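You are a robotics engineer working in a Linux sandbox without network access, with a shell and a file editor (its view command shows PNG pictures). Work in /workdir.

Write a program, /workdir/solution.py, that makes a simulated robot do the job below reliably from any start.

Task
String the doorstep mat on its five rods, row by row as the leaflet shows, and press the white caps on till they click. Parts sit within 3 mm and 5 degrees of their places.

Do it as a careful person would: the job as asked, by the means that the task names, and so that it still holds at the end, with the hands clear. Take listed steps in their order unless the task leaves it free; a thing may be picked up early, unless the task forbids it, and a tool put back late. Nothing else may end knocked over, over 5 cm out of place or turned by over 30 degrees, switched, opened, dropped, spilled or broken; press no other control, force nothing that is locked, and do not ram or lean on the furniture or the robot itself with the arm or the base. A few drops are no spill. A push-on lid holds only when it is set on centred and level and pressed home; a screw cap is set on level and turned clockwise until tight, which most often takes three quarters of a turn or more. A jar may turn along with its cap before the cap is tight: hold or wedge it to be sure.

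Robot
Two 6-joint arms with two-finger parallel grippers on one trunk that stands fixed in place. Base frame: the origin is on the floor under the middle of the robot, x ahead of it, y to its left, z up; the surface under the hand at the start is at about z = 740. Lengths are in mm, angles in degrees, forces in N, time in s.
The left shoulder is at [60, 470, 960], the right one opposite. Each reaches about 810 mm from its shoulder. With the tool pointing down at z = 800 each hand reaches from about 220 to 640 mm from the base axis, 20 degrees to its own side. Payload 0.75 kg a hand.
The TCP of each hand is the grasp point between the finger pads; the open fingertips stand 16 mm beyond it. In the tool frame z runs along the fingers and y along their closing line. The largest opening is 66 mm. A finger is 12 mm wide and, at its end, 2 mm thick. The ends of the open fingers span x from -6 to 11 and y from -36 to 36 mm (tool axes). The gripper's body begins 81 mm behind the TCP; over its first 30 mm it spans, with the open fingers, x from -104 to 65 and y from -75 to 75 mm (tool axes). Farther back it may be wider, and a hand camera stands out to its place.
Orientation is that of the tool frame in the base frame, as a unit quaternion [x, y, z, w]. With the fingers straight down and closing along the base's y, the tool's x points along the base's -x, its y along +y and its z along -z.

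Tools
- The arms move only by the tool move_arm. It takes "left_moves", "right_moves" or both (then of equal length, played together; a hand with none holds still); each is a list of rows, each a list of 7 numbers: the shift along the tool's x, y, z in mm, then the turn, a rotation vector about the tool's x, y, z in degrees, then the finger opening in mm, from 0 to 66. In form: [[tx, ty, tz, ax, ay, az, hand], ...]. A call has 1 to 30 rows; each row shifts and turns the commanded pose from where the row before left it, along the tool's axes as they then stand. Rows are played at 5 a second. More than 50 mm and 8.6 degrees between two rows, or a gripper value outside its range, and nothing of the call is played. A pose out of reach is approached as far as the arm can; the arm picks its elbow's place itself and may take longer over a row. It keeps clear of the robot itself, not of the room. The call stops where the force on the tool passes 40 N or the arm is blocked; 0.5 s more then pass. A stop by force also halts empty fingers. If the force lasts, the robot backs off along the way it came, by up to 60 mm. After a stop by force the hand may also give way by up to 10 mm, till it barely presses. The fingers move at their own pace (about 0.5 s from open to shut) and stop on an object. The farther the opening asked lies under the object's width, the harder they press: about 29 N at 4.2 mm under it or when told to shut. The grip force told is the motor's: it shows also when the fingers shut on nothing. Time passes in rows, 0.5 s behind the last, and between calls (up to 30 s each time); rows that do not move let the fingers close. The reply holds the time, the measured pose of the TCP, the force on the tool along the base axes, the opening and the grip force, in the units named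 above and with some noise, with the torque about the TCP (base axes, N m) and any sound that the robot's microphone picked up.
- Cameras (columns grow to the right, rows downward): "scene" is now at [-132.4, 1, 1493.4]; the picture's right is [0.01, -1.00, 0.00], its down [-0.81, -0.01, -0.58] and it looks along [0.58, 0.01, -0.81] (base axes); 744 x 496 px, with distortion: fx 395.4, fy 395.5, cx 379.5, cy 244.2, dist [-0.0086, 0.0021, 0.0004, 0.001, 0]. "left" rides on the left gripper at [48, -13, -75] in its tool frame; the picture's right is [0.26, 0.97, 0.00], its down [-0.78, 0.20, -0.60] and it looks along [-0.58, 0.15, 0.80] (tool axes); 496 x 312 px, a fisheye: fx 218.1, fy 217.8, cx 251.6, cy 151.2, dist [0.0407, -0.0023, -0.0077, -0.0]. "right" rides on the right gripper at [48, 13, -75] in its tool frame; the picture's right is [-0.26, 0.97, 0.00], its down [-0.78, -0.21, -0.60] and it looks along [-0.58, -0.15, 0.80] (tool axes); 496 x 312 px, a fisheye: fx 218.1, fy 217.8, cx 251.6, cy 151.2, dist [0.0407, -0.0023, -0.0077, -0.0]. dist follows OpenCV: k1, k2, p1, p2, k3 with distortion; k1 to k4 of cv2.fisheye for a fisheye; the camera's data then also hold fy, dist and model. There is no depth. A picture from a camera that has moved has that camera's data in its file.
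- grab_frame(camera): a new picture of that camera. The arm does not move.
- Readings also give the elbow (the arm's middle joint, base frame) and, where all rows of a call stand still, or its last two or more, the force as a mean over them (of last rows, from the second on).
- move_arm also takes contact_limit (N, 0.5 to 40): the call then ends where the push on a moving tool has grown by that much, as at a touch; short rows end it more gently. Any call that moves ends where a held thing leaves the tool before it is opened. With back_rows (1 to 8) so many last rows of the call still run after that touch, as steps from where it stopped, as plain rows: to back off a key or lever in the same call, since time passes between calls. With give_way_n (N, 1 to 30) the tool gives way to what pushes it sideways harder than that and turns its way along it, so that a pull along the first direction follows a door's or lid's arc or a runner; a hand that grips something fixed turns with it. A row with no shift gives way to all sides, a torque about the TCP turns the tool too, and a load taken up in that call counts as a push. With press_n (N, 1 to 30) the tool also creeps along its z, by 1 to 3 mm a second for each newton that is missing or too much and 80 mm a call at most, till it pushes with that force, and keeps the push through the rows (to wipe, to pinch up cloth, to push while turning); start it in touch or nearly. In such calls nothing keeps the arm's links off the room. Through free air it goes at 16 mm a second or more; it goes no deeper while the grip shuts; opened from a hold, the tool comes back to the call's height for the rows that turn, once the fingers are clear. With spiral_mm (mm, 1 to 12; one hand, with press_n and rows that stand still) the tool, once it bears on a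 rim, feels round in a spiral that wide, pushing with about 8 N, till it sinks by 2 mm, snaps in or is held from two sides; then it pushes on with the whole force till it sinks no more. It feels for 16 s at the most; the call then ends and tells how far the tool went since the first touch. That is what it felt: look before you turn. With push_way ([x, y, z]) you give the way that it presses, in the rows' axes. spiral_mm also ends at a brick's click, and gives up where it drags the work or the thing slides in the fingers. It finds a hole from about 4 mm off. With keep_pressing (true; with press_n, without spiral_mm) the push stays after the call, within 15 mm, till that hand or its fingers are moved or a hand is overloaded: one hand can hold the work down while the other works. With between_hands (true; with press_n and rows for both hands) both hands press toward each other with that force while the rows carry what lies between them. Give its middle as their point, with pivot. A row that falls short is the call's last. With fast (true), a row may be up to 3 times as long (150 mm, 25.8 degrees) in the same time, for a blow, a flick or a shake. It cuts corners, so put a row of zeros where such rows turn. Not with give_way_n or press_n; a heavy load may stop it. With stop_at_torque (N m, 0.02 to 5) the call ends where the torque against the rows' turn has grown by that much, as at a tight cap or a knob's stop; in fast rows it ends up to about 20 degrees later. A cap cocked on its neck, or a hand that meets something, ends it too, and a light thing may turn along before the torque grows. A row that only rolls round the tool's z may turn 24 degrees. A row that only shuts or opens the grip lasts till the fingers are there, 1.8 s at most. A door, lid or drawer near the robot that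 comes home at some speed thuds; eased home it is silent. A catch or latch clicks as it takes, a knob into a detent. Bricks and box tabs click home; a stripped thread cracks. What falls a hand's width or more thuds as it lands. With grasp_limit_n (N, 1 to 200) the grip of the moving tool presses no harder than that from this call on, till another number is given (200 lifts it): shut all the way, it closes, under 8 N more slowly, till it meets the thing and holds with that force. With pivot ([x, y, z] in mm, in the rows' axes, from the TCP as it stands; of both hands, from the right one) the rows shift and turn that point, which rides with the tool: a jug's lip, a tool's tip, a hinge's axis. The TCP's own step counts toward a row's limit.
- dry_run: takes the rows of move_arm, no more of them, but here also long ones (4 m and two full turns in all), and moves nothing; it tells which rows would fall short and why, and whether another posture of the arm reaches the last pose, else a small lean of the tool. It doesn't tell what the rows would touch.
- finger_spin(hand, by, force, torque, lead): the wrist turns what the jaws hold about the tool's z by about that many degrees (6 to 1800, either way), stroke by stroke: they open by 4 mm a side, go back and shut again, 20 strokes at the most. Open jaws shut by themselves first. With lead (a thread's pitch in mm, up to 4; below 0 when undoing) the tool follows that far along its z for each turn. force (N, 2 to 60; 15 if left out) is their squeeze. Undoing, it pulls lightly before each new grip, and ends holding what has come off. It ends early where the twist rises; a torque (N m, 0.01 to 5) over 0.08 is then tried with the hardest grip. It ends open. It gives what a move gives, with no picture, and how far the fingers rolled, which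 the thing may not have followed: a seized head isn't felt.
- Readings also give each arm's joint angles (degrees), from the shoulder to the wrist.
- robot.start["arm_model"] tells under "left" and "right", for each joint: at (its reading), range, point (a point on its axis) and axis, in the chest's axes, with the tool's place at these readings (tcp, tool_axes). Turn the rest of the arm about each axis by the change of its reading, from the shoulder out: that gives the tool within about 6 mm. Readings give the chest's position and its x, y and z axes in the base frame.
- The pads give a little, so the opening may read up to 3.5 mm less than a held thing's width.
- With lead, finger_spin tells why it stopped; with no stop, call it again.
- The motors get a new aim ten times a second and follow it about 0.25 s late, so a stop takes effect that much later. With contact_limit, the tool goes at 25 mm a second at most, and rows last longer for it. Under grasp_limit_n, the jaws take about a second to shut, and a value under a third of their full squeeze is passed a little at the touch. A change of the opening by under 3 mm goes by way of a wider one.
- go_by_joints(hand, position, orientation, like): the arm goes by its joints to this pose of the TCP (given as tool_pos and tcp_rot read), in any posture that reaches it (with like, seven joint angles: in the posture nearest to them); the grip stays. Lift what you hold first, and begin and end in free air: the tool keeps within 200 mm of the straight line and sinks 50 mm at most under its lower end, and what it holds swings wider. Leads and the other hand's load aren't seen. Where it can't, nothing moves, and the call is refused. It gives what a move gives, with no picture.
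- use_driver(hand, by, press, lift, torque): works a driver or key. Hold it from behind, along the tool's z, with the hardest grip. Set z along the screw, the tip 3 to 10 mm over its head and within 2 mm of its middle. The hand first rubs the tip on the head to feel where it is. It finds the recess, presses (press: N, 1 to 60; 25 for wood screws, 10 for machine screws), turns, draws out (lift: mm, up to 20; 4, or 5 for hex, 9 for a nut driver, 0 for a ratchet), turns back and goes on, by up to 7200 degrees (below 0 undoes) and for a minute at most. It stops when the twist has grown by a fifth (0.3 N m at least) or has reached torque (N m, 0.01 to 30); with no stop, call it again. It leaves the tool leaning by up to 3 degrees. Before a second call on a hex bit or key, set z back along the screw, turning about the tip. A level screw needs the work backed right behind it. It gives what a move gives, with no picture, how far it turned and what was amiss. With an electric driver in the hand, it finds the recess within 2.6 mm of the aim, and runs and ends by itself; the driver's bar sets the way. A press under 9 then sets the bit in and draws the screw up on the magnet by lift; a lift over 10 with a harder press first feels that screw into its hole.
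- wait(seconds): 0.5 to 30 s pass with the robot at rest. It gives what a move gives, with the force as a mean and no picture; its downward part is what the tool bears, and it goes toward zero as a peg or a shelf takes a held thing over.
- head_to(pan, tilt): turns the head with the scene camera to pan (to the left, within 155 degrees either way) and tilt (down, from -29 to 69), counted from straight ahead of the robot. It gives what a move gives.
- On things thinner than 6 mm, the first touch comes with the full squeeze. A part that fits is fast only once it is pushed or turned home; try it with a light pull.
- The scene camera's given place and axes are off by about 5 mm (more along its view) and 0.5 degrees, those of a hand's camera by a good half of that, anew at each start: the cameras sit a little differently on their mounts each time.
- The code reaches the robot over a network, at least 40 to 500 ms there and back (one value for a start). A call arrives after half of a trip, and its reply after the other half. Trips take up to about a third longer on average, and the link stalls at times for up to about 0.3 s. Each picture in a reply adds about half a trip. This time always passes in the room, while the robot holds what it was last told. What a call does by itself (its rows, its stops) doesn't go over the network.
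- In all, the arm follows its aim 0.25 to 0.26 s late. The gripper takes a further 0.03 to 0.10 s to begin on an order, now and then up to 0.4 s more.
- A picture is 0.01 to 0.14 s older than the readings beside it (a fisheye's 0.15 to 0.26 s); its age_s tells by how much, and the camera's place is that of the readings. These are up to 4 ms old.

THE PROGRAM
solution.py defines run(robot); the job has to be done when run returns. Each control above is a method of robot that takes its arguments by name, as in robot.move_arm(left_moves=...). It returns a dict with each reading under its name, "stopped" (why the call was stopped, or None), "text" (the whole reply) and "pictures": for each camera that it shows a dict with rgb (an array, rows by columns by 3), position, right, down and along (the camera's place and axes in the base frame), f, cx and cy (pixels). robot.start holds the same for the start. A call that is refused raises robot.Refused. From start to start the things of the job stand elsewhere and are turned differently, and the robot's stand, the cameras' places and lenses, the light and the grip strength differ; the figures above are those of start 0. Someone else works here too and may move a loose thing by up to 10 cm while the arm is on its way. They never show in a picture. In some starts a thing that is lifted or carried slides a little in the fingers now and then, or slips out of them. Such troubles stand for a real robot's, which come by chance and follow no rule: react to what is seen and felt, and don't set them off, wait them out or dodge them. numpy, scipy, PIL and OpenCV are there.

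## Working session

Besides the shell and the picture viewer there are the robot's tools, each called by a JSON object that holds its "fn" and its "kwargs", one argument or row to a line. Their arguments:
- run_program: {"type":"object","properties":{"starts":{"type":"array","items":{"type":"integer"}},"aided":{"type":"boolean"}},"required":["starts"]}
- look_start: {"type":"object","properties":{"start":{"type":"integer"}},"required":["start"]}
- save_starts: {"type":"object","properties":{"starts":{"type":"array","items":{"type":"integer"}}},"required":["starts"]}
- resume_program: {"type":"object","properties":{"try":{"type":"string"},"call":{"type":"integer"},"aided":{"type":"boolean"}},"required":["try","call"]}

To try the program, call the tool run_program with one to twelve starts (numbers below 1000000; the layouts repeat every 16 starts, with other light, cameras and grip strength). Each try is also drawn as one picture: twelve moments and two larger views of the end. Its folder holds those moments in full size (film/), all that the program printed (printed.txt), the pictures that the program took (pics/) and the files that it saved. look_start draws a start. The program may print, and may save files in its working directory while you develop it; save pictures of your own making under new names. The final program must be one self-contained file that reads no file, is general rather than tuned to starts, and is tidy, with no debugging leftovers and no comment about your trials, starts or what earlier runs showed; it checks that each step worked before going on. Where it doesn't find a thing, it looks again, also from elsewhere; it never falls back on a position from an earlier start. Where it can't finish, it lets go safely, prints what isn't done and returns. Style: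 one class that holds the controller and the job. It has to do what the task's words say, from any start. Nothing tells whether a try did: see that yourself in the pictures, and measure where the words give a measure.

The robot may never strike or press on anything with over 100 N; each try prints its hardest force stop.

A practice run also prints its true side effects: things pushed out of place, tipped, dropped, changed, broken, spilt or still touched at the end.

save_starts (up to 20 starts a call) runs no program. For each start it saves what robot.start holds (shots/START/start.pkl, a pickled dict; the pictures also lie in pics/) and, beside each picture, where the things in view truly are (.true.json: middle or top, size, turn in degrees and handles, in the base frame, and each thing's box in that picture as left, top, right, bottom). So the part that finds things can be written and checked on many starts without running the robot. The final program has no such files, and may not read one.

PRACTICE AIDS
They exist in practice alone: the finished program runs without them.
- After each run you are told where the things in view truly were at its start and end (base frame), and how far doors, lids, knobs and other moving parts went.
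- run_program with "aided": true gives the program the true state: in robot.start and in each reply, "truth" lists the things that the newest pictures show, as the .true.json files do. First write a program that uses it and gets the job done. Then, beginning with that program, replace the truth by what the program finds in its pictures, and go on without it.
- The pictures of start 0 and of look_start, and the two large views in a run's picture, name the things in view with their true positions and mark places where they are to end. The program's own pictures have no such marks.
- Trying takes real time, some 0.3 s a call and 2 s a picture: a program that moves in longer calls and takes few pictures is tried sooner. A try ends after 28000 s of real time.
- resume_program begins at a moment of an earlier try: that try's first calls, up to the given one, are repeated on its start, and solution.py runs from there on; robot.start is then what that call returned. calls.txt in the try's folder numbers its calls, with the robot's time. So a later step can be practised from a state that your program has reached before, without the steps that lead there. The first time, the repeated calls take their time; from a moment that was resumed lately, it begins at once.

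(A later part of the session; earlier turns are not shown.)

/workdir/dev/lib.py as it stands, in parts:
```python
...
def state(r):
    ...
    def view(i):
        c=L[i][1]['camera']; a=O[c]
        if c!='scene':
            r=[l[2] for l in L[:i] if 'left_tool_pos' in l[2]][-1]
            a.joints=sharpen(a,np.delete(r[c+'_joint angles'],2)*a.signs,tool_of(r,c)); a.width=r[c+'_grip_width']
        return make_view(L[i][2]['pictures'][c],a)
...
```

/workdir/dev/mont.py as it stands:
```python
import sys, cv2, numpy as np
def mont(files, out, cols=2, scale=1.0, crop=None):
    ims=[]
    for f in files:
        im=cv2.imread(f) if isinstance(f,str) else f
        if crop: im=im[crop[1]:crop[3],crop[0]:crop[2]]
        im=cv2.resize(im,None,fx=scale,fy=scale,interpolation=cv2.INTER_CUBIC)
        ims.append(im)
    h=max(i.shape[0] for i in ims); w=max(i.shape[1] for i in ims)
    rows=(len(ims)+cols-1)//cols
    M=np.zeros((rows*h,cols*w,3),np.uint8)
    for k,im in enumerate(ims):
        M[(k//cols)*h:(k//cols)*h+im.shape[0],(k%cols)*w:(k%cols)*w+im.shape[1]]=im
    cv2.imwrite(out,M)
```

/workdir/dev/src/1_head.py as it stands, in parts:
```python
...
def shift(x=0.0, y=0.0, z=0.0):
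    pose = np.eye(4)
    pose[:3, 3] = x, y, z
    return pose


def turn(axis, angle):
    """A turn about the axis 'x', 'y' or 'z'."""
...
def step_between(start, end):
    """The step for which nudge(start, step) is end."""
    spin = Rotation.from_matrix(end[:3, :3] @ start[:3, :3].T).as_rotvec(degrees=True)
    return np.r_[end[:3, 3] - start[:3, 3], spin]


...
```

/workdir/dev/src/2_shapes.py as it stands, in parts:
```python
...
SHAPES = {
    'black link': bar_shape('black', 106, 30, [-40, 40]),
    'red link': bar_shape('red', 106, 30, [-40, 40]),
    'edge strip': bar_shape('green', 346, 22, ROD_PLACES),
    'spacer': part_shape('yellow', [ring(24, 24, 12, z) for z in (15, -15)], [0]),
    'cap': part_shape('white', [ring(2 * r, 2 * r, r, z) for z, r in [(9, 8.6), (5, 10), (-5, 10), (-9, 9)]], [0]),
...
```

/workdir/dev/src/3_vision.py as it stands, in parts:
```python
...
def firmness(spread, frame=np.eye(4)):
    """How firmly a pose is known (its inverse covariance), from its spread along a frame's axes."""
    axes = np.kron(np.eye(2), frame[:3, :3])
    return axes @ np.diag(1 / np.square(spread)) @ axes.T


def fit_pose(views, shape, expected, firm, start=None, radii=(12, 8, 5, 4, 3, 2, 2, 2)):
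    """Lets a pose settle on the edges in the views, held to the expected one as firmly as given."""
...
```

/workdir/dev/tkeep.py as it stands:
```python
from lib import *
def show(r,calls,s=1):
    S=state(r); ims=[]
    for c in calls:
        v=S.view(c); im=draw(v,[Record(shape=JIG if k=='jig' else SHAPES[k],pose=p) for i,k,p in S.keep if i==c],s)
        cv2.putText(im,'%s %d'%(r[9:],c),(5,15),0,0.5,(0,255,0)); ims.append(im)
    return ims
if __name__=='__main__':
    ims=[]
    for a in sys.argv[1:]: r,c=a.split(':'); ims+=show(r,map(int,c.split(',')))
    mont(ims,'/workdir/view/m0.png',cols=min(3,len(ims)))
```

{"fn": "run_program", "kwargs": {
  "starts": [0,1,3,6,7,10,11,15],
  "aided": true
}}

```text
start 0: the program ran to its end; ended at 670 s after 317 calls; force stops 0; side effects: none; picture: runs/013_start0/film.png
truly, at the start (base frame, mm): black mat link middle [392.0, 174.0, 764.0], turned -12.0 degrees; black mat link middle [345.0, 262.0, 764.0], turned -40.0 degrees; round spacer middle [358.0, 472.0, 755.0], turned -46.0 degrees; red mat link middle [313.0, -248.0, 764.0], turned -118.0 degrees; red mat link middle [665.0, -311.0, 764.0], turned -67.0 degrees; round spacer middle [556.0, 247.0, 764.0], turned -109.0 degrees; black mat link middle [569.0, 305.0, 764.0], turned 13.0 degrees; black mat link middle [687.0, 262.0, 764.0], turned -53.0 degrees; round spacer middle [562.0, 466.0, 755.0], turned 136.0 degrees; red mat link middle [357.0, -45.0, 764.0], turned 119.0 degrees; red mat link middle [543.0, -387.0, 764.0], turned 42.0 degrees; round spacer middle [598.0, 413.0, 764.0], turned -80.0 degrees; long edge strip middle [481.0, 13.0, 760.0], turned 88.0 degrees; rod cap middle [336.0, -469.0, 758.0], turned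 -17.0 degrees; rod cap middle [441.0, -391.0, 758.0], turned 74.0 degrees; rod cap middle [443.0, -508.0, 749.0], turned 115.0 degrees
truly, at the end (base frame, mm): black mat link middle [556.0, -58.0, 794.0], turned -89.0 degrees; black mat link middle [345.0, 262.0, 764.0], turned -39.0 degrees; round spacer middle [358.0, 472.0, 755.0], turned -46.0 degrees; red mat link middle [313.0, -248.0, 764.0], turned -119.0 degrees; red mat link middle [665.0, -311.0, 764.0], turned -67.0 degrees; round spacer middle [556.0, -177.0, 794.0], turned -118.0 degrees; black mat link middle [569.0, 305.0, 764.0], turned 13.0 degrees; black mat link middle [556.0, 102.0, 794.0], turned -90.0 degrees; round spacer middle [562.0, 466.0, 755.0], turned 136.0 degrees; red mat link middle [357.0, -45.0, 764.0], turned 119.0 degrees; red mat link middle [543.0, -387.0, 764.0], turned 42.0 degrees; round spacer middle [598.0, 413.0, 764.0], turned -80.0 degrees; long edge strip middle [481.0, 13.0, 760.0], turned 88.0 degrees; rod cap middle [336.0, -469.0, 758.0], turned -17.0 degrees; rod cap middle [441.0, -391.0, 758.0], turned 74.0 degrees; rod cap middle [443.0, -508.0, 749.0], turned 115.0 degrees
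Not done: spacer of row 2, red link of row 2, red link of row 2, black link of row 3, black link of row 3, spacer of row 3, spacer of row 4, red link of row 4, red link of row 4, edge strip of row 5, cap of row 6, cap of row 6, cap of row 6, cap of row 6, cap of row 6 (the spacer is not where it was seen).
filled 3 setbacks 16 cpu 46

start 1: the program ran to its end; ended at 1202 s after 725 calls; force stops 1, the hardest at 40 N; side effects: none; picture: runs/013_start1/film.png
truly, at the start (base frame, mm): black mat link middle [317.0, 414.0, 764.0], turned -60.0 degrees; black mat link middle [486.0, 463.0, 762.0], turned 48.0 degrees; round spacer middle [575.0, 446.0, 764.0], turned 36.0 degrees; red mat link middle [348.0, -236.0, 764.0], turned 86.0 degrees; red mat link middle [511.0, -496.0, 762.0], turned -95.0 degrees; round spacer middle [680.0, 303.0, 764.0], turned 32.0 degrees; black mat link middle [488.0, 205.0, 764.0], turned -89.0 degrees; black mat link middle [531.0, 298.0, 764.0], turned 95.0 degrees; round spacer middle [681.0, 237.0, 764.0], turned -25.0 degrees; red mat link middle [614.0, -179.0, 764.0], turned 88.0 degrees; red mat link middle [476.0, -197.0, 764.0], turned 144.0 degrees; round spacer middle [351.0, 178.0, 764.0], turned 131.0 degrees; long edge strip middle [434.0, 110.0, 760.0], turned 93.0 degrees; rod cap middle [334.0, -386.0, 758.0], turned 61.0 degrees; rod cap middle [473.0, -311.0, 758.0], turned -74.0 degrees; rod cap middle [527.0, -343.0, 758.0], turned 89.0 degrees
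truly, at the end (base frame, mm): black mat link middle [556.0, -58.0, 854.0], turned 89.0 degrees; black mat link middle [555.0, 103.0, 854.0], turned -90.0 degrees; round spacer middle [556.0, 143.0, 884.0], turned -95.0 degrees; red mat link middle [555.0, 22.0, 884.0], turned -90.0 degrees; red mat link middle [555.0, -137.0, 884.0], turned 90.0 degrees; round spacer middle [556.0, 143.0, 824.0], turned 36.0 degrees; black mat link middle [555.0, 102.0, 794.0], turned -90.0 degrees; black mat link middle [556.0, -58.0, 794.0], turned 89.0 degrees; round spacer middle [555.0, -178.0, 794.0], turned 113.0 degrees; red mat link middle [556.0, 23.0, 824.0], turned 90.0 degrees; red mat link middle [556.0, -138.0, 824.0], turned -90.0 degrees; round spacer middle [555.0, -178.0, 854.0], turned 129.0 degrees; long edge strip middle [556.0, -18.0, 910.0], turned 90.0 degrees; rod cap middle [334.0, -386.0, 758.0], turned 61.0 degrees; rod cap middle [556.0, 142.0, 931.0], turned -83.0 degrees; rod cap middle [530.0, -342.0, 758.0], turned 88.0 degrees
Not done: cap of row 6, cap of row 6, cap of row 6, cap of row 6 (the cap sits badly in the fingers).
filled 14 setbacks 22 cpu 81

start 3: the program ran to its end; ended at 1307 s after 718 calls; force stops 0; side effects: none; picture: runs/013_start3/film.png
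truly, at the start (base frame, mm): black mat link middle [349.0, 488.0, 755.0], turned -171.0 degrees; black mat link middle [633.0, 292.0, 764.0], turned -95.0 degrees; round spacer middle [421.0, 169.0, 764.0], turned 37.0 degrees; red mat link middle [451.0, -499.0, 761.0], turned 34.0 degrees; red mat link middle [436.0, -302.0, 764.0], turned -90.0 degrees; round spacer middle [377.0, 156.0, 764.0], turned 166.0 degrees; black mat link middle [394.0, 257.0, 764.0], turned 178.0 degrees; black mat link middle [551.0, 441.0, 764.0], turned -162.0 degrees; round spacer middle [442.0, 322.0, 764.0], turned 175.0 degrees; red mat link middle [669.0, -446.0, 764.0], turned -76.0 degrees; red mat link middle [303.0, -366.0, 764.0], turned 91.0 degrees; round spacer middle [498.0, 145.0, 764.0], turned 157.0 degrees; long edge strip middle [413.0, -69.0, 760.0], turned 67.0 degrees; rod cap middle [401.0, -256.0, 758.0], turned -176.0 degrees; rod cap middle [440.0, -404.0, 758.0], turned 177.0 degrees; rod cap middle [476.0, -407.0, 758.0], turned -90.0 degrees
truly, at the end (base frame, mm): black mat link middle [556.0, -57.0, 854.0], turned -89.0 degrees; black mat link middle [555.0, 103.0, 794.0], turned -90.0 degrees; round spacer middle [557.0, -176.0, 854.0], turned 34.0 degrees; red mat link middle [451.0, -499.0, 761.0], turned 34.0 degrees; red mat link middle [556.0, 24.0, 824.0], turned -90.0 degrees; round spacer middle [555.0, 144.0, 824.0], turned 75.0 degrees; black mat link middle [556.0, -57.0, 794.0], turned 90.0 degrees; black mat link middle [556.0, 103.0, 854.0], turned 90.0 degrees; round spacer middle [442.0, 322.0, 764.0], turned 175.0 degrees; red mat link middle [557.0, -136.0, 824.0], turned 91.0 degrees; red mat link middle [303.0, -366.0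, 764.0], turned 91.0 degrees; round spacer middle [556.0, -177.0, 794.0], turned 154.0 degrees; long edge strip middle [413.0, -69.0, 760.0], turned 67.0 degrees; rod cap middle [401.0, -256.0, 758.0], turned -176.0 degrees; rod cap middle [440.0, -404.0, 758.0], turned 177.0 degrees; rod cap middle [476.0, -407.0, 758.0], turned -90.0 degrees
Not done: spacer of row 4, red link of row 4, red link of row 4, edge strip of row 5, cap of row 6, cap of row 6, cap of row 6, cap of row 6, cap of row 6 (the spacer is not where it was seen).
filled 9 setbacks 27 cpu 95

start 6: the program ran to its end; ended at 1368 s after 891 calls; force stops 0; side effects: none; picture: runs/013_start6/film.png
truly, at the start (base frame, mm): black mat link middle [322.0, 435.0, 764.0], turned -122.0 degrees; black mat link middle [432.0, 623.0, 764.0], turned -7.0 degrees; round spacer middle [577.0, 580.0, 764.0], turned -129.0 degrees; red mat link middle [377.0, -275.0, 764.0], turned -16.0 degrees; red mat link middle [304.0, -103.0, 764.0], turned 84.0 degrees; round spacer middle [472.0, 258.0, 764.0], turned 63.0 degrees; black mat link middle [334.0, 195.0, 764.0], turned 115.0 degrees; black mat link middle [605.0, 479.0, 764.0], turned -78.0 degrees; round spacer middle [469.0, 378.0, 764.0], turned -111.0 degrees; red mat link middle [442.0, -102.0, 764.0], turned 18.0 degrees; red mat link middle [567.0, -191.0, 764.0], turned 98.0 degrees; round spacer middle [440.0, 443.0, 764.0], turned 18.0 degrees; long edge strip middle [396.0, 183.0, 760.0], turned -90.0 degrees; rod cap middle [285.0, -242.0, 750.0], turned -88.0 degrees; rod cap middle [372.0, -156.0, 758.0], turned 5.0 degrees; rod cap middle [416.0, -199.0, 758.0], turned 143.0 degrees
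truly, at the end (base frame, mm): black mat link middle [556.0, 303.0, 854.0], turned 90.0 degrees; black mat link middle [556.0, 143.0, 854.0], turned 90.0 degrees; round spacer middle [556.0, 343.0, 884.0], turned -129.0 degrees; red mat link middle [556.0, 62.0, 884.0], turned -90.0 degrees; red mat link middle [556.0, 222.0, 884.0], turned 90.0 degrees; round spacer middle [556.0, 343.0, 824.0], turned -17.0 degrees; black mat link middle [556.0, 142.0, 794.0], turned 90.0 degrees; black mat link middle [556.0, 303.0, 794.0], turned -90.0 degrees; round spacer middle [556.0, 22.0, 794.0], turned 177.0 degrees; red mat link middle [556.0, 223.0, 824.0], turned -90.0 degrees; red mat link middle [556.0, 63.0, 824.0], turned -90.0 degrees; round spacer middle [556.0, 23.0, 854.0], turned -80.0 degrees; long edge strip middle [556.0, 183.0, 910.0], turned 90.0 degrees; rod cap middle [556.0, 23.0, 931.0], turned 166.0 degrees; rod cap middle [556.0, 343.0, 931.0], turned 11.0 degrees; rod cap middle [556.0, 263.0, 931.0], turned 108.0 degrees
filled 18 setbacks 6 cpu 86

start 7: the program ran to its end; ended at 523 s after 240 calls; force stops 0; side effects: none; picture: runs/013_start7/film.png
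truly, at the start (base frame, mm): black mat link middle [476.0, 338.0, 764.0], turned 37.0 degrees; black mat link middle [617.0, 119.0, 764.0], turned -80.0 degrees; round spacer middle [333.0, 371.0, 764.0], turned 21.0 degrees; red mat link middle [622.0, -412.0, 752.0], turned -9.0 degrees; red mat link middle [494.0, -399.0, 762.0], turned -110.0 degrees; round spacer middle [391.0, 356.0, 764.0], turned 102.0 degrees; black mat link middle [636.0, 343.0, 764.0], turned -159.0 degrees; black mat link middle [387.0, 572.0, 761.0], turned 149.0 degrees; round spacer middle [400.0, 465.0, 764.0], turned -116.0 degrees; red mat link middle [506.0, -202.0, 764.0], turned -90.0 degrees; red mat link middle [318.0, -222.0, 764.0], turned 78.0 degrees; round spacer middle [487.0, 489.0, 764.0], turned 165.0 degrees; long edge strip middle [396.0, 83.0, 760.0], turned -90.0 degrees; rod cap middle [380.0, -281.0, 758.0], turned 9.0 degrees; rod cap middle [416.0, -235.0, 758.0], turned 170.0 degrees; rod cap middle [490.0, -293.0, 758.0], turned -179.0 degrees
truly, at the end (base frame, mm): black mat link middle [556.0, 44.0, 794.0], turned 90.0 degrees; black mat link middle [617.0, 119.0, 764.0], turned -80.0 degrees; round spacer middle [333.0, 371.0, 764.0], turned 21.0 degrees; red mat link middle [622.0, -412.0, 752.0], turned -9.0 degrees; red mat link middle [494.0, -399.0, 762.0], turned -110.0 degrees; round spacer middle [391.0, 356.0, 764.0], turned 102.0 degrees; black mat link middle [555.0, 204.0, 794.0], turned 91.0 degrees; black mat link middle [387.0, 572.0, 761.0], turned 149.0 degrees; round spacer middle [400.0, 465.0, 764.0], turned -116.0 degrees; red mat link middle [506.0, -202.0, 764.0], turned -90.0 degrees; red mat link middle [318.0, -222.0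, 764.0], turned 78.0 degrees; round spacer middle [487.0, 489.0, 764.0], turned 165.0 degrees; long edge strip middle [396.0, 83.0, 760.0], turned -90.0 degrees; rod cap middle [380.0, -281.0, 758.0], turned 9.0 degrees; rod cap middle [416.0, -235.0, 758.0], turned 170.0 degrees; rod cap middle [490.0, -293.0, 758.0], turned -179.0 degrees
Not done: spacer of row 1, spacer of row 2, red link of row 2, red link of row 2, black link of row 3, black link of row 3, spacer of row 3, spacer of row 4, red link of row 4, red link of row 4, edge strip of row 5, cap of row 6, cap of row 6, cap of row 6, cap of row 6, cap of row 6 (the spacer is not where it was seen).
filled 2 setbacks 16 cpu 67

start 10: the program ran to its end; ended at 670 s after 296 calls; force stops 0; side effects: none; picture: runs/013_start10/film.png
truly, at the start (base frame, mm): black mat link middle [464.0, -21.0, 764.0], turned -53.0 degrees; black mat link middle [674.0, 371.0, 764.0], turned -29.0 degrees; round spacer middle [452.0, 278.0, 764.0], turned 115.0 degrees; red mat link middle [344.0, -360.0, 764.0], turned -107.0 degrees; red mat link middle [524.0, -481.0, 764.0], turned 151.0 degrees; round spacer middle [444.0, 91.0, 764.0], turned -33.0 degrees; black mat link middle [488.0, 114.0, 764.0], turned -90.0 degrees; black mat link middle [517.0, 481.0, 752.0], turned -5.0 degrees; round spacer middle [469.0, 338.0, 764.0], turned 167.0 degrees; red mat link middle [452.0, -181.0, 764.0], turned -116.0 degrees; red mat link middle [649.0, -486.0, 764.0], turned 52.0 degrees; round spacer middle [348.0, 352.0, 764.0], turned -95.0 degrees; long edge strip middle [331.0, 32.0, 760.0], turned 82.0 degrees; rod cap middle [285.0, -341.0, 753.0], turned -12.0 degrees; rod cap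 middle [425.0, -347.0, 758.0], turned -48.0 degrees; rod cap middle [450.0, -283.0, 758.0], turned 73.0 degrees
truly, at the end (base frame, mm): black mat link middle [556.0, 103.0, 794.0], turned -90.0 degrees; black mat link middle [674.0, 371.0, 764.0], turned -29.0 degrees; round spacer middle [452.0, 278.0, 764.0], turned 115.0 degrees; red mat link middle [344.0, -360.0, 764.0], turned -107.0 degrees; red mat link middle [524.0, -481.0, 764.0], turned 151.0 degrees; round spacer middle [557.0, -178.0, 794.0], turned -34.0 degrees; black mat link middle [557.0, -57.0, 794.0], turned -90.0 degrees; black mat link middle [517.0, 481.0, 752.0], turned -5.0 degrees; round spacer middle [469.0, 338.0, 764.0], turned 167.0 degrees; red mat link middle [452.0, -181.0, 764.0], turned -116.0 degrees; red mat link middle [649.0, -486.0, 764.0], turned 52.0 degrees; round spacer middle [348.0, 352.0, 764.0], turned -95.0 degrees; long edge strip middle [331.0, 32.0, 760.0], turned 82.0 degrees; rod cap middle [285.0, -341.0, 753.0], turned -13.0 degrees; rod cap middle [425.0, -347.0, 758.0], turned -48.0 degrees; rod cap middle [450.0, -283.0, 758.0], turned 73.0 degrees
Not done: spacer of row 2, red link of row 2, red link of row 2, black link of row 3, black link of row 3, spacer of row 3, spacer of row 4, red link of row 4, red link of row 4, edge strip of row 5, cap of row 6, cap of row 6, cap of row 6, cap of row 6, cap of row 6 (the spacer is not where it was seen).
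filled 3 setbacks 18 cpu 47

start 11: the program ran to its end; ended at 619 s after 307 calls; force stops 0; side effects: none; picture: runs/013_start11/film.png
truly, at the start (base frame, mm): black mat link middle [395.0, 429.0, 764.0], turned 161.0 degrees; black mat link middle [322.0, -16.0, 764.0], turned 62.0 degrees; round spacer middle [323.0, 280.0, 764.0], turned -42.0 degrees; red mat link middle [345.0, -241.0, 764.0], turned -119.0 degrees; red mat link middle [453.0, -235.0, 764.0], turned 74.0 degrees; round spacer middle [392.0, 272.0, 764.0], turned 78.0 degrees; black mat link middle [628.0, 445.0, 764.0], turned -157.0 degrees; black mat link middle [494.0, 312.0, 764.0], turned -15.0 degrees; round spacer middle [356.0, 190.0, 764.0], turned -18.0 degrees; red mat link middle [506.0, -302.0, 764.0], turned -90.0 degrees; red mat link middle [671.0, -310.0, 764.0], turned 3.0 degrees; round spacer middle [646.0, 335.0, 764.0], turned -106.0 degrees; long edge strip middle [443.0, 62.0, 760.0], turned -91.0 degrees; rod cap middle [285.0, -483.0, 750.0], turned 120.0 degrees; rod cap middle [363.0, -370.0, 758.0], turned -50.0 degrees; rod cap middle [453.0, -471.0, 758.0], turned 141.0 degrees
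truly, at the end (base frame, mm): black mat link middle [395.0, 429.0, 764.0], turned 161.0 degrees; black mat link middle [556.0, -57.0, 794.0], turned 90.0 degrees; round spacer middle [323.0, 280.0, 764.0], turned -42.0 degrees; red mat link middle [345.0, -241.0, 764.0], turned -119.0 degrees; red mat link middle [453.0, -235.0, 764.0], turned 74.0 degrees; round spacer middle [556.0, -177.0, 794.0], turned 80.0 degrees; black mat link middle [628.0, 445.0, 764.0], turned -157.0 degrees; black mat link middle [555.0, 103.0, 794.0], turned -90.0 degrees; round spacer middle [356.0, 190.0, 764.0], turned -18.0 degrees; red mat link middle [506.0, -302.0, 764.0], turned -90.0 degrees; red mat link middle [671.0, -310.0, 764.0], turned 3.0 degrees; round spacer middle [646.0, 335.0, 764.0], turned -106.0 degrees; long edge strip middle [443.0, 62.0, 760.0], turned -91.0 degrees; rod cap middle [285.0, -483.0, 750.0], turned 120.0 degrees; rod cap middle [363.0, -370.0, 758.0], turned -50.0 degrees; rod cap middle [453.0, -471.0, 758.0], turned 141.0 degrees
Not done: spacer of row 2, red link of row 2, red link of row 2, black link of row 3, black link of row 3, spacer of row 3, spacer of row 4, red link of row 4, red link of row 4, edge strip of row 5, cap of row 6, cap of row 6, cap of row 6, cap of row 6, cap of row 6 (the spacer is not where it was seen).
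filled 3 setbacks 18 cpu 49

start 15: the program ran to its end; ended at 863 s after 537 calls; force stops 0; side effects: none; picture: runs/013_start15/film.png
truly, at the start (base frame, mm): black mat link middle [366.0, 268.0, 764.0], turned -90.0 degrees; black mat link middle [369.0, 408.0, 764.0], turned -64.0 degrees; round spacer middle [316.0, 104.0, 764.0], turned 120.0 degrees; red mat link middle [345.0, -327.0, 764.0], turned -90.0 degrees; red mat link middle [498.0, -337.0, 764.0], turned -42.0 degrees; round spacer middle [414.0, 494.0, 755.0], turned -74.0 degrees; black mat link middle [520.0, 372.0, 764.0], turned -111.0 degrees; black mat link middle [617.0, 340.0, 764.0], turned -93.0 degrees; round spacer middle [464.0, 417.0, 764.0], turned -100.0 degrees; red mat link middle [354.0, -151.0, 764.0], turned -89.0 degrees; red mat link middle [472.0, -134.0, 764.0], turned -96.0 degrees; round spacer middle [687.0, 260.0, 764.0], turned 133.0 degrees; long edge strip middle [396.0, -17.0, 760.0], turned -90.0 degrees; rod cap middle [285.0, -404.0, 753.0], turned 64.0 degrees; rod cap middle [349.0, -463.0, 758.0], turned 148.0 degrees; rod cap middle [395.0, -355.0, 758.0], turned -127.0 degrees
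truly, at the end (base frame, mm): black mat link middle [557.0, 103.0, 854.0], turned 90.0 degrees; black mat link middle [556.0, -57.0, 854.0], turned 90.0 degrees; round spacer middle [557.0, 142.0, 824.0], turned -63.0 degrees; red mat link middle [345.0, -327.0, 764.0], turned -90.0 degrees; red mat link middle [555.0, -137.0, 824.0], turned 90.0 degrees; round spacer middle [557.0, 142.0, 884.0], turned -76.0 degrees; black mat link middle [556.0, -58.0, 794.0], turned -90.0 degrees; black mat link middle [557.0, 102.0, 794.0], turned -90.0 degrees; round spacer middle [555.0, -177.0, 854.0], turned 141.0 degrees; red mat link middle [556.0, 22.0, 884.0], turned -90.0 degrees; red mat link middle [556.0, 23.0, 824.0], turned -90.0 degrees; round spacer middle [556.0, -177.0, 794.0], turned 68.0 degrees; long edge strip middle [396.0, -17.0, 760.0], turned -90.0 degrees; rod cap middle [285.0, -404.0, 753.0], turned 64.0 degrees; rod cap middle [349.0, -463.0, 758.0], turned 148.0 degrees; rod cap middle [395.0, -355.0, 758.0], turned -127.0 degrees
Not done: red link of row 4, red link of row 4, edge strip of row 5, cap of row 6, cap of row 6, cap of row 6, cap of row 6, cap of row 6 (the red link sits badly in the fingers).
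filled 10 setbacks 19 cpu 54
```

```bash
cd /workdir/runs; for s in 0 1 3 6 7 10 11 15; do echo "== $s"; grep SETBACK 013_start$s/log.txt | cut -d' ' -f3- | sort | uniq -c; done; grep -v glide 013_start7/log.txt | grep -v travel | sed -n '45,75p' | cut -c1-200
```

```text
== 0
     16 the spacer is not where it was seen
== 1
      1 the cap is not where it was seen
     16 the cap sits badly in the fingers
      1 the right arm stopped: stopped in row 4 (right hand): the force on the tool passed its limit at 40 N (the readings are from after the stop); the commanded pose is now the measured one
      4 the spacer is not where it was seen
== 3
      1 the red link slipped out of the fingers
     26 the spacer is not where it was seen
== 6
      1 the black link is not where it was seen
      1 the black link slipped out of the fingers
      4 the spacer is not where it was seen
== 7
     16 the spacer is not where it was seen
== 10
      1 the black link slipped out of the fingers
      1 the left arm stopped: stopped in row 1 (left hand): the held thing left the tool; the commanded pose is now the measured one
     16 the spacer is not where it was seen
== 11
     18 the spacer is not where it was seen
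== 15
      1 the left arm stopped: out of reach
      1 the red link is not where it was seen
     16 the red link sits badly in the fingers
      1 the spacer is not where it was seen
130   gripped 23.20 23.20
132   held [-0.1 0.8 1.4 -0.3 -0.6 -0.4] 0.69 at [479.4 337.8 788.9]
136   held [0.08 -0.13 0.34 0.18 0.19 0.28] 0.67 at [554.7 43.3 961.1]
136   probe 0 18.10 47.81
139    depth 0.08 False
140    depth -0.08 False
141    depth 9.84 False
142    depth 13.65 False
144   held [-0.06 -0.02 0.20 0.22 -0.29 -0.03] 0.70 at [556.4 43.3 935.4]
150   changes [6.7 3.1 12.1 8.9 7.6 12.6 6.3 3.0 5.5 9.5 6.0 4.3 5.8 2.8 3.2 2.3 0.0]
150   sits black link scene [-0.09 0.75 -0.38] 0.59 1.00
151   changes [6.7 3.0 11.4 9.7 8.8 8.8 5.0 6.4 2.6 7.2 6.9 5.0 5.5 1.3 3.8 2.3 0.0]
151   sits spacer scene [-0.04 0.03 -0.18] 0.21 0.00
153   inspect spacer [393.6 356.3 764.1] [0.05 -0.10 0.09] up 1.00 [0.75] 0.00
153 SETBACK the spacer is not where it was seen
155   changes [8.7 3.2 11.3 11.4 8.1 8.9 5.1 1.6 8.2 5.9 5.0 6.7 2.6 2.6 2.9 0.0]
155   sits spacer scene [-0.15 -0.01 -0.60] 0.22 0.00
157   inspect spacer [489.7 489.7 764.1] [-0.22 -0.17 0.12] up 1.00 [0.78] 0.00
157 SETBACK the spacer is not where it was seen
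159   changes [9.0 2.9 12.3 11.5 5.5 8.3 0.8 5.7 6.3 4.7 6.4 3.2 3.3 3.5 0.0]
159   sits spacer scene [-0.13 -0.01 -0.50] 0.21 0.00
161   inspect spacer [335.5 371.4 764.1] [-0.35 -0.44 0.10] up 1.00 [0.80] 0.00
161 SETBACK the spacer is not where it was seen
163   changes [5.7 3.2 12.0 11.7 5.7 5.8 2.8 6.9 6.7 4.3 5.7 2.7 3.0 0.0]
163   sits spacer scene [-0.25 -0.01 -0.96] 0.21 0.00
165   inspect spacer [402.5 465.3 764.2] [-0.16 -0.38 0.20] up 1.00 [0.83] 0.00
165 SETBACK the spacer is not where it was seen
167   changes [8.4 3.3 11.7 10.5 8.9 7.9 2.2 6.5 5.2 6.2 3.1 2.6 0.0]
167   sits spacer scene [-0.21 -0.01 -0.84] 0.23 0.00
167   found spacer [393.9 356.6 764.0] 0.19 scene
167   found spacer [489.6 489.2 764.0] 0.18 scene
```

```bash
cd /workdir/runs; n=$(grep -n "sits badly" 013_start1/log.txt | head -1 | cut -d: -f1); sed -n "$((n-45)),$((n+3))p" 013_start1/log.txt | cut -c1-180; echo; n=$(grep -n "sits badly" 013_start15/log.txt | head -1 | cut -d: -f1); sed -n "$((n-22)),$((n+3))p" 013_start15/log.txt | cut -c1-180
```

```text
684 PLAN 6 cap [480.3 -16.6 757.9] left 2.89 rods [-5.3 0.0 14.2] lean 30 29 depth 12 t 1137
685     travel [476.4 -13.0 810.7] miss [-0.25 -0.57 0.14 -0.19 0.04 -0.09] w 44.00
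686     glide [0.3 0.6 -8.7] miss [-1.1 -0.6 0.6 0.0 0.2 -0.2] F [1.4 -1.0 2.7] w 44.00 q3 63.22
688   near [-0.04 0.10 -0.13 0.00 0.03 0.05] 0.79
689     glide [1.2 0.6 -16.4] miss [-0.5 0.9 -1.6 0.4 0.2 0.0] F [-2.4 2.4 2.8] w 44.00 q3 63.30
690     glide [0.5 -0.9 -10.9] miss [0.48 0.20 0.15 0.13 -0.18 -0.13] F [-1.8 4.1 3.1] w 44.00 q3 63.28
691   gripped 18.80 20.00
692     glide [0.0 0.0 25.4] miss [1.4 -0.9 -0.1 -0.3 -0.3 0.1] F [1.3 -2.9 -4.5] w 18.80 q3 63.18
693   held [-0.20 0.42 -0.46 0.04 0.02 -0.03] 0.67 at [481.6 -16.1 783.0]
694     travel [554.6 152.6 982.8] miss [0.4 3.0 2.4 -0.4 -0.0 0.1] w 18.80
695     glide [-0.4 -3.0 -14.4] miss [-0.54 -0.45 0.77 -0.15 0.07 -0.21] F [1.9 -1.1 3.5] w 18.80 q3 69.50
697   held [-0.06 0.07 0.04 0.02 -0.16 -0.01] 0.70 at [557.8 149.6 955.8]
697   probe 0 0.52 12.00
698     glide [0.5 0.5 -7.2] miss [-0.05 0.45 -0.09 0.14 0.10 0.28] F [3.0 -0.8 2.8] w 18.80 q3 70.21
699     glide [0.0 -0.5 -4.0] miss [0.26 -0.66 1.00 0.08 0.05 -0.17] F [2.2 -0.9 2.7] w 18.80 q3 70.33
699    depth -2.90 False
700     glide [-0.3 0.7 -4.0] miss [-0.34 -0.54 -0.78 0.02 0.11 -0.05] F [2.1 -0.9 3.9] w 18.80 q3 71.12
700    depth 1.87 False
701     glide [0.3 0.5 -4.0] miss [-0.33 -0.20 -0.89 -0.05 -0.15 0.07] F [2.1 -1.8 3.2] w 18.80 q3 72.11
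701    depth 6.77 False
702     glide [0.0 0.0 -4.0] miss [-0.21 0.22 0.90 -0.14 -0.10 0.02] F [1.2 -1.3 2.7] w 18.80 q3 72.78
702    depth 9.87 False
703     glide [0.0 0.0 -4.0] miss [1.1 -0.4 3.6 -0.2 -0.4 0.1] F [2.3 -1.2 7.6] w 18.80 q3 73.00
703    depth 10.23 False
704     glide [0.0 0.0 -4.0] miss [1.3 -0.1 3.9 -0.1 -0.5 -0.1] F [2.7 -0.2 10.2] w 18.80 q3 73.23
704    depth 10.37 False
705     glide [0.0 0.0 -4.0] miss [1.3 0.6 3.1 -0.2 -0.3 0.2] F [2.5 0.6 11.6] w 18.80 q3 73.54
705    depth 11.25 True
707     glide [0.0 0.0 38.8] miss [-3.0 1.1 -6.6 0.7 1.0 -0.2] F [0.0 0.9 -5.0] w 30.80 q3 69.74
708     travel [250.0 520.0 1050.0] miss [1.3 -1.0 -1.8 -1.0 -1.1 -0.2] w 30.80
709   changes [0.6 6.1 2.5 2.5 0.0]
709   sits cap scene [-0.04 -0.22 -0.35] 0.81 0.50
710   changes [0.7 7.0 2.3 2.5 0.0]
710   sits cap scene [-0.13 -0.14 -0.67] 0.20 0.50
711     travel [543.7 -389.2 803.0] miss [-0.9 0.4 2.0 -0.4 -0.0 0.2] w 66.00
712   inspect cap [530.1 -339.1 757.9] [0.3 -1.7 -0.1] up 1.00 [0.65] 0.99
712 PLAN 6 cap [530.1 -339.1 757.9] right 4.70 rods [-5.7 0.0 11.9] lean 49 49 depth 12 t 1175
714     travel [528.0 -333.9 809.4] miss [1.2 -1.5 -1.8 -0.1 0.1 -0.2] w 44.00
715     glide [-1.2 1.5 -7.8] miss [0.3 -0.6 1.9 -0.1 0.1 -0.1] F [0.0 -0.2 2.9] w 44.00 q3 84.11
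717   near [0.4 1.6 -0.7 -0.2 -0.0 -0.0] 0.67
718     glide [0.1 2.2 -18.3] miss [-1.1 -1.4 -1.0 0.0 0.2 0.1] F [-7.5 -4.0 4.0] w 44.00 q3 83.80
719     glide [1.1 1.4 -11.5] miss [-0.29 -0.26 -0.27 -0.07 0.24 0.08] F [-7.8 -5.3 4.7] w 44.00 q3 82.87
720   gripped 18.40 20.00
721     glide [0.0 0.0 25.9] miss [1.2 2.0 -1.3 0.5 0.0 0.0] F [7.1 5.6 -4.9] w 18.40 q3 82.99
722   held [-2.8 -0.1 -2.1 -0.0 -0.3 0.0] 0.61 at [533.5 -335.7 785.4]
722 SETBACK the cap sits badly in the fingers
722 SETBACK the cap sits badly in the fingers
722 SETBACK the cap sits badly in the fingers
722 SETBACK the cap sits badly in the fingers

515     travel [250.0 520.0 1050.0] miss [-1.5 0.0 -1.0 -1.0 -1.0 0.2] w 34.80
516   changes [2.6 1.4 9.1 1.3 6.0 0.2 0.9 1.3 0.0]
516   sits spacer scene [0.28 -0.54 0.70] 0.68 1.00
517   changes [2.8 1.4 8.7 1.5 5.7 0.7 0.1 0.3 0.0]
517   sits red link scene [-0.7 -0.1 -3.2] 0.32 0.00
518     travel [356.5 -107.3 821.3] miss [-3.6 3.5 -12.3 1.4 0.1 -0.3] w 65.80
519   inspect red link [356.6 -147.1 763.9] [0.09 0.41 -0.08] up 1.00 [0.76] 1.00
519 PLAN 4 red link [356.6 -147.1 763.9] left 14.34 rods [-40.0 0.0 16.2] lean 43 43 depth 57 t 833
520     glide [0.0 0.0 13.7] miss [-0.5 0.8 -5.5 0.7 0.4 -0.1] F [1.9 -1.8 -4.4] w 34.80 q3 59.89
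521     travel [355.3 -107.1 822.3] miss [1.8 -2.6 8.8 -1.2 -0.4 0.3] w 34.80
522     glide [-1.8 2.6 -8.0] miss [0.02 0.66 -0.53 0.04 0.08 0.07] F [-4.0 5.7 2.4] w 34.80 q3 69.55
523     glide [-0.0 -0.7 -12.5] miss [-1.6 1.7 -3.5 0.7 0.4 -0.4] F [-5.3 7.7 3.4] w 34.80 q3 69.29
525   near [-0.11 -0.43 0.13 -0.09 0.23 -0.33] 0.69
526     glide [1.6 -1.6 -12.4] miss [-1.3 0.2 0.8 -0.0 -0.1 -0.3] F [-6.2 7.0 3.5] w 34.80 q3 69.15
527     glide [1.3 -0.2 -13.3] miss [0.06 -0.56 -0.30 -0.14 -0.04 -0.19] F [-5.8 9.2 3.8] w 34.80 q3 68.41
528   gripped 23.20 23.20
529     glide [0.0 0.0 47.1] miss [-0.5 0.4 -5.5 0.4 -0.0 -0.4] F [2.2 -4.1 -6.3] w 23.20 q3 68.57
530   held [-1.1 -0.4 0.6 0.5 0.4 0.4] 0.64 at [359.7 -147.8 805.5]
531     glide [0.0 0.0 5.7] miss [0.12 0.05 0.49 -0.03 0.01 0.06] F [1.8 -3.4 -5.4] w 23.20 q3 68.57
532     travel [556.8 69.2 990.8] miss [1.8 5.1 -1.1 -0.5 0.7 0.4] w 23.00
533     glide [-1.8 -5.1 -8.0] miss [-1.0 -1.5 -0.2 -0.3 0.2 -0.1] F [4.4 -3.5 3.1] w 23.00 q3 41.97
535   held [25.3 -1.0 10.2 0.1 34.3 0.1] 0.69 at [555.6 38.5 938.1]
535 SETBACK the red link sits badly in the fingers
535 SETBACK the red link sits badly in the fingers
535 SETBACK the red link sits badly in the fingers
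535 SETBACK the red link sits badly in the fingers
```

```bash
cd /workdir/dev; python tkeep.py 013_start1:712,717,722 013_start15:525,530,535
```

```text
(no output)
```

View /workdir/view/m0.png

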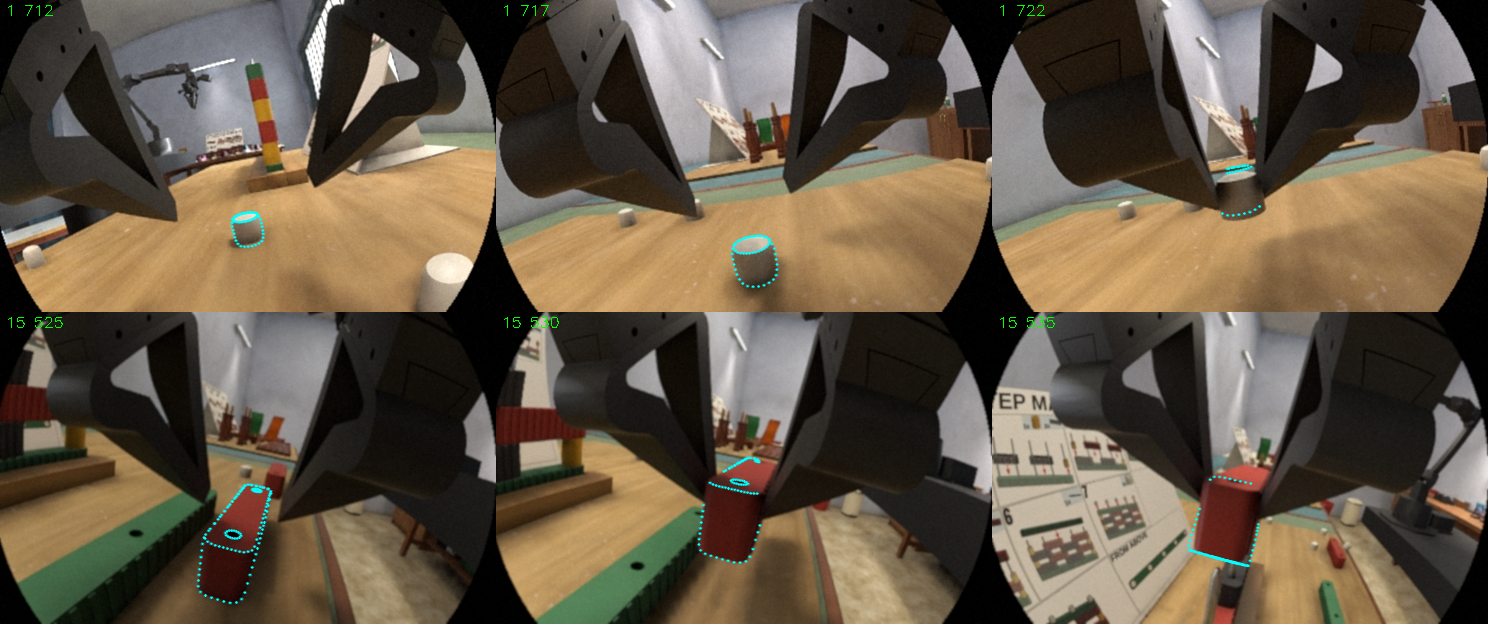

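```bash
cd /workdir/dev; cat > t.py <<'E'
from lib import *
S=state('013_start15'); ims=[]
for c in (530,535):
    v=S.view(c); im=cv2.resize(v.rgb[::-1,::-1,::-1][110:300,140:340],None,fx=3,fy=3,interpolation=cv2.INTER_CUBIC); ims.append(im)
mont(ims,'/workdir/view/m0.png',cols=2)
v0=S.view(530); v=S.view(535); p0=[p for i,k,p in S.keep if i==530][0]; hold=inv(v0.tool)@p0; shape=SHAPES['red link']
R=[]
for x,z,pitch in product((-7, 0, 7), (-4, 4), range(-36, 37, 12)):
    f=fit_pose([v], shape, v.tool @ shift(x, 0, z) @ turn('y', pitch) @ hold, firmness([5, 0.7, 5, 0.7, 8, 0.7], v.tool))
    R.append((f.scores[0],step_between(hold,inv(v.tool)@f.pose)))
for r in sorted(R,key=lambda r:-r[0])[:14]: print('%.2f'%r[0],r[1])
E
python t.py
```

```text
0.69 [25.33 -1.   10.22  0.1  34.29  0.05]
0.66 [25.68 -0.58  8.66  0.47 34.29  0.3 ]
0.64 [26.88 -1.07  3.17 -0.08 34.3   0.03]
0.59 [ 8.37 -1.02  2.58  0.04 12.99 -0.5 ]
0.58 [13.31 -0.97  7.54  0.06 20.41 -0.33]
0.56 [16.53 -1.01  8.89  0.08 24.43 -0.29]
0.52 [ 7.12 -0.33  5.46 -0.11 12.24 -0.07]
0.51 [22.89 -1.05  7.92 -0.68 26.76 -0.53]
0.48 [-0.07 -0.07 -0.7  -0.02  0.09  0.03]
0.48 [ 0.24 -0.22 -1.63 -0.05  0.27 -0.07]
0.48 [ 5.03  0.21  8.34  0.31 10.17  0.21]
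0.47 [ 0.11 -0.51 -2.89 -0.14 -0.36 -0.06]
0.46 [23.64 -1.06  3.06 -0.7  24.54 -0.51]
0.46 [36.5  -1.02  0.69  0.15 36.34  0.11]
```

View /workdir/view/m0.png

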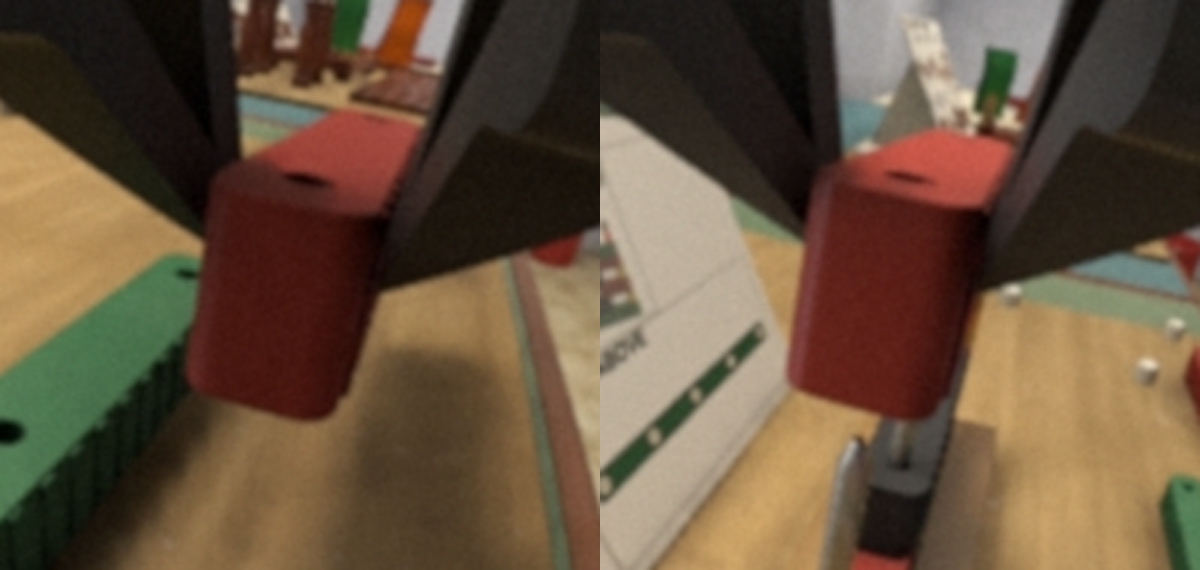

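```bash
cd /workdir/dev; cat > t.py <<'E'
import glob,re,numpy as np
for f in sorted(glob.glob('/workdir/runs/01[013]_*/log.txt')):
    plan=''
    for l in open(f):
        if 'PLAN' in l: plan=' '.join(l.split()[3:5])+' '+re.findall(r'\[.*?\]',l)[-1]+l[l.find(' lean'):][:11]
        m=re.match(r'(\d+)\s+held \[(.*?)\] ([\d.]+)',l)
        if m:
            v=np.array(m[2].split(),float)
            if abs(v).max()>2.0 or float(m[3])<0.5: print(f.split('/')[3],m[1],v,m[3],plan)
        if 'slipped' in l or 'left the tool' in l and 'SETBACK' in l: print(f.split('/')[3],l[:50].strip(),plan)
E
python t.py | cut -c1-150
```

```text
010_start0 139 [-0.1 -0.9  3.3 -0.1 -1.5  0.6] 0.63 black link [0.0 0.0 11.3] lean 15.00
010_start0 556 [-2.6 -0.3  0.5  0.4 -0.7  0.4] 0.72 red link [-20.0 0.0 11.8] lean 45.00
010_start0 623 [26.   1.1  8.  -0.4 28.5  0. ] 0.82 edge strip [-60.0 0.0 19.1] lean 40.00
010_start2 412 [-2.1 -0.1  0.4  0.1 -0.3  0.3] 0.83 black link [-20.0 0.0 12.2] lean 35.00
010_start2 772 [ 0.5 -0.1 -0.  -0.1 -4.4  0.1] 0.67 cap [547.7 [-8.0 0.0 13.9] lean 50.00
011_start2 104 [-2.6  0.3 -2.7  0.1 -5.6 -0.5] 0.86 black link [-40.0 0.0 18.2] lean 35.01
011_start2 315 [-2.3 -0.1  1.3  0.3  0.   0.2] 0.80 red link [-40.0 0.0 22.8] lean 45.01
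011_start2 444 [-1.4 -0.1  6.   0.3 -1.   0.2] 0.42 black link [0.0 0.0 11.8] lean 44.99
011_start2 453 [ 3.1 -0.2 -3.  -0.5  0.7 -0.2] 0.61 black link [0.0 0.0 11.8] lean 44.99
011_start2 646 [ 1.6 -0.3  2.7 -0.2 -1.4  0.2] 0.80 red link [0.0 0.0 12.2] lean 34.99
013_start1 361 [ 5.5  0.8  1.7  0.1 21.8  0.2] 0.44 black link [-10.0 0.0 10.7] lean 33 35
013_start1 367 [ 0.2   0.13 -0.35  0.08  0.11  0.04] 0.47 black link [-10.0 0.0 10.7] lean 33 35
013_start1 374 [ -8.8  -0.3  -4.5   0.3 -14.1  -0.3] 0.74 black link [-10.0 0.0 10.7] lean 33 35
013_start1 469 [ 2.5 -0.5  0.1 -0.   0.2 -0. ] 0.83 spacer [354.0 [9.6 0.0 7.6] lean 40 39
013_start1 722 [-2.8 -0.1 -2.1 -0.  -0.3  0. ] 0.61 cap [530.1 [-5.7 0.0 11.9] lean 49 49
013_start10 124 SETBACK the black link slipped out of the fing black link [-20.0 0.0 21.3] lean 18 15
013_start10 125 SETBACK the left arm stopped: stopped in row 1 black link [-20.0 0.0 21.3] lean 18 15
013_start10 145 [ 1.  -0.2  1.6  0.2  2.2  0.2] 0.81 black link [-20.0 -13.4 0.0] lean 25 90
013_start11 128 [-2.1  0.7 -0.2 -0.3  0.3  0.2] 0.76 black link [0.0 0.0 15.5] lean 51 49
013_start15 123 [-0.7 -0.5 15.8 -0.3 -5.   0.1] 0.53 black link [0.0 0.0 8.5] lean 0 0 d
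013_start15 375 [-2.1 -0.2  1.   0.  -1.  -0.1] 0.77 black link [0.0 0.0 8.5] lean 1 0 d
013_start15 535 [25.3 -1.  10.2  0.1 34.3  0.1] 0.69 red link [-40.0 0.0 16.2] lean 43 43
013_start3 336 SETBACK the red link slipped out of the finger red link [-40.0 0.0 15.5] lean 50 49
013_start6 98 [-2.1 -0.3 -0.2 -0.2  0.1 -0.3] 0.78 black link [-20.0 0.0 10.2] lean 43 42
013_start6 216 [ 1.4 -0.1  0.5 -0.1 -3.1 -0. ] 0.72 spacer [472.9 [5.4 0.0 7.6] lean 19 19
013_start6 222 [ 1.  -0.1 -0.3  0.1  3.1  0. ] 0.69 spacer [472.9 [5.4 0.0 7.6] lean 19 19
013_start6 372 SETBACK the black link slipped out of the fing black link [0.0 0.0 8.5] lean 1 0 d
013_start6 391 [-0.4 -0.9  0.9 -0.2 -2.2  1.1] 0.61 black link [0.0 0.0 8.5] lean 0 0 d
013_start6 423 [ 0.9 -0.6  2.4  0.1 -4.2 -0.5] 0.74 black link [20.0 0.0 9.2] lean 21 19
013_start6 497 [ 0.7 -0.3  3.1 -0.2 -0.1 -0. ] 0.67 spacer [577.2 [2.5 0.0 9.0] lean 0 0 d
013_start6 752 [-0.76  0.69  0.58  0.09  0.01 -0.04] 0.49 cap [654.9 [-2.8 0.0 15.0] lean 19 20
013_start6 809 [ 0.41  0.21  0.4   0.03 -0.35 -0.01] 0.49 cap [498.8 [-2.8 0.0 15.0] lean 19 20
013_start6 868 [-3.2  0.9 -0.5  0.  -0.8  0. ] 0.67 cap [288.1 [14.2 0.0 5.3] lean 27 59
```

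```bash
cd /workdir/dev; grep -h "held\|gripped" ../runs/013_start15/log.txt | sed -n 5,9p | cut -c1-100; python tkeep.py 013_start1:361,367,374 013_start15:123 011_start2:444,453
```

```text
121   gripped 23.00 23.20
123   held [-0.7 -0.5 15.8 -0.3 -5.0 0.1] 0.53 at [515.4 378.2 770.0]
127   held [0.05 -0.46 0.76 -0.40 0.56 0.77] 0.62 at [331.7 -9.2 782.8]
146   gripped 23.20 23.20
148   held [0.39 0.12 0.15 0.48 0.02 0.08] 0.56 at [328.6 -14.4 790.8]
```

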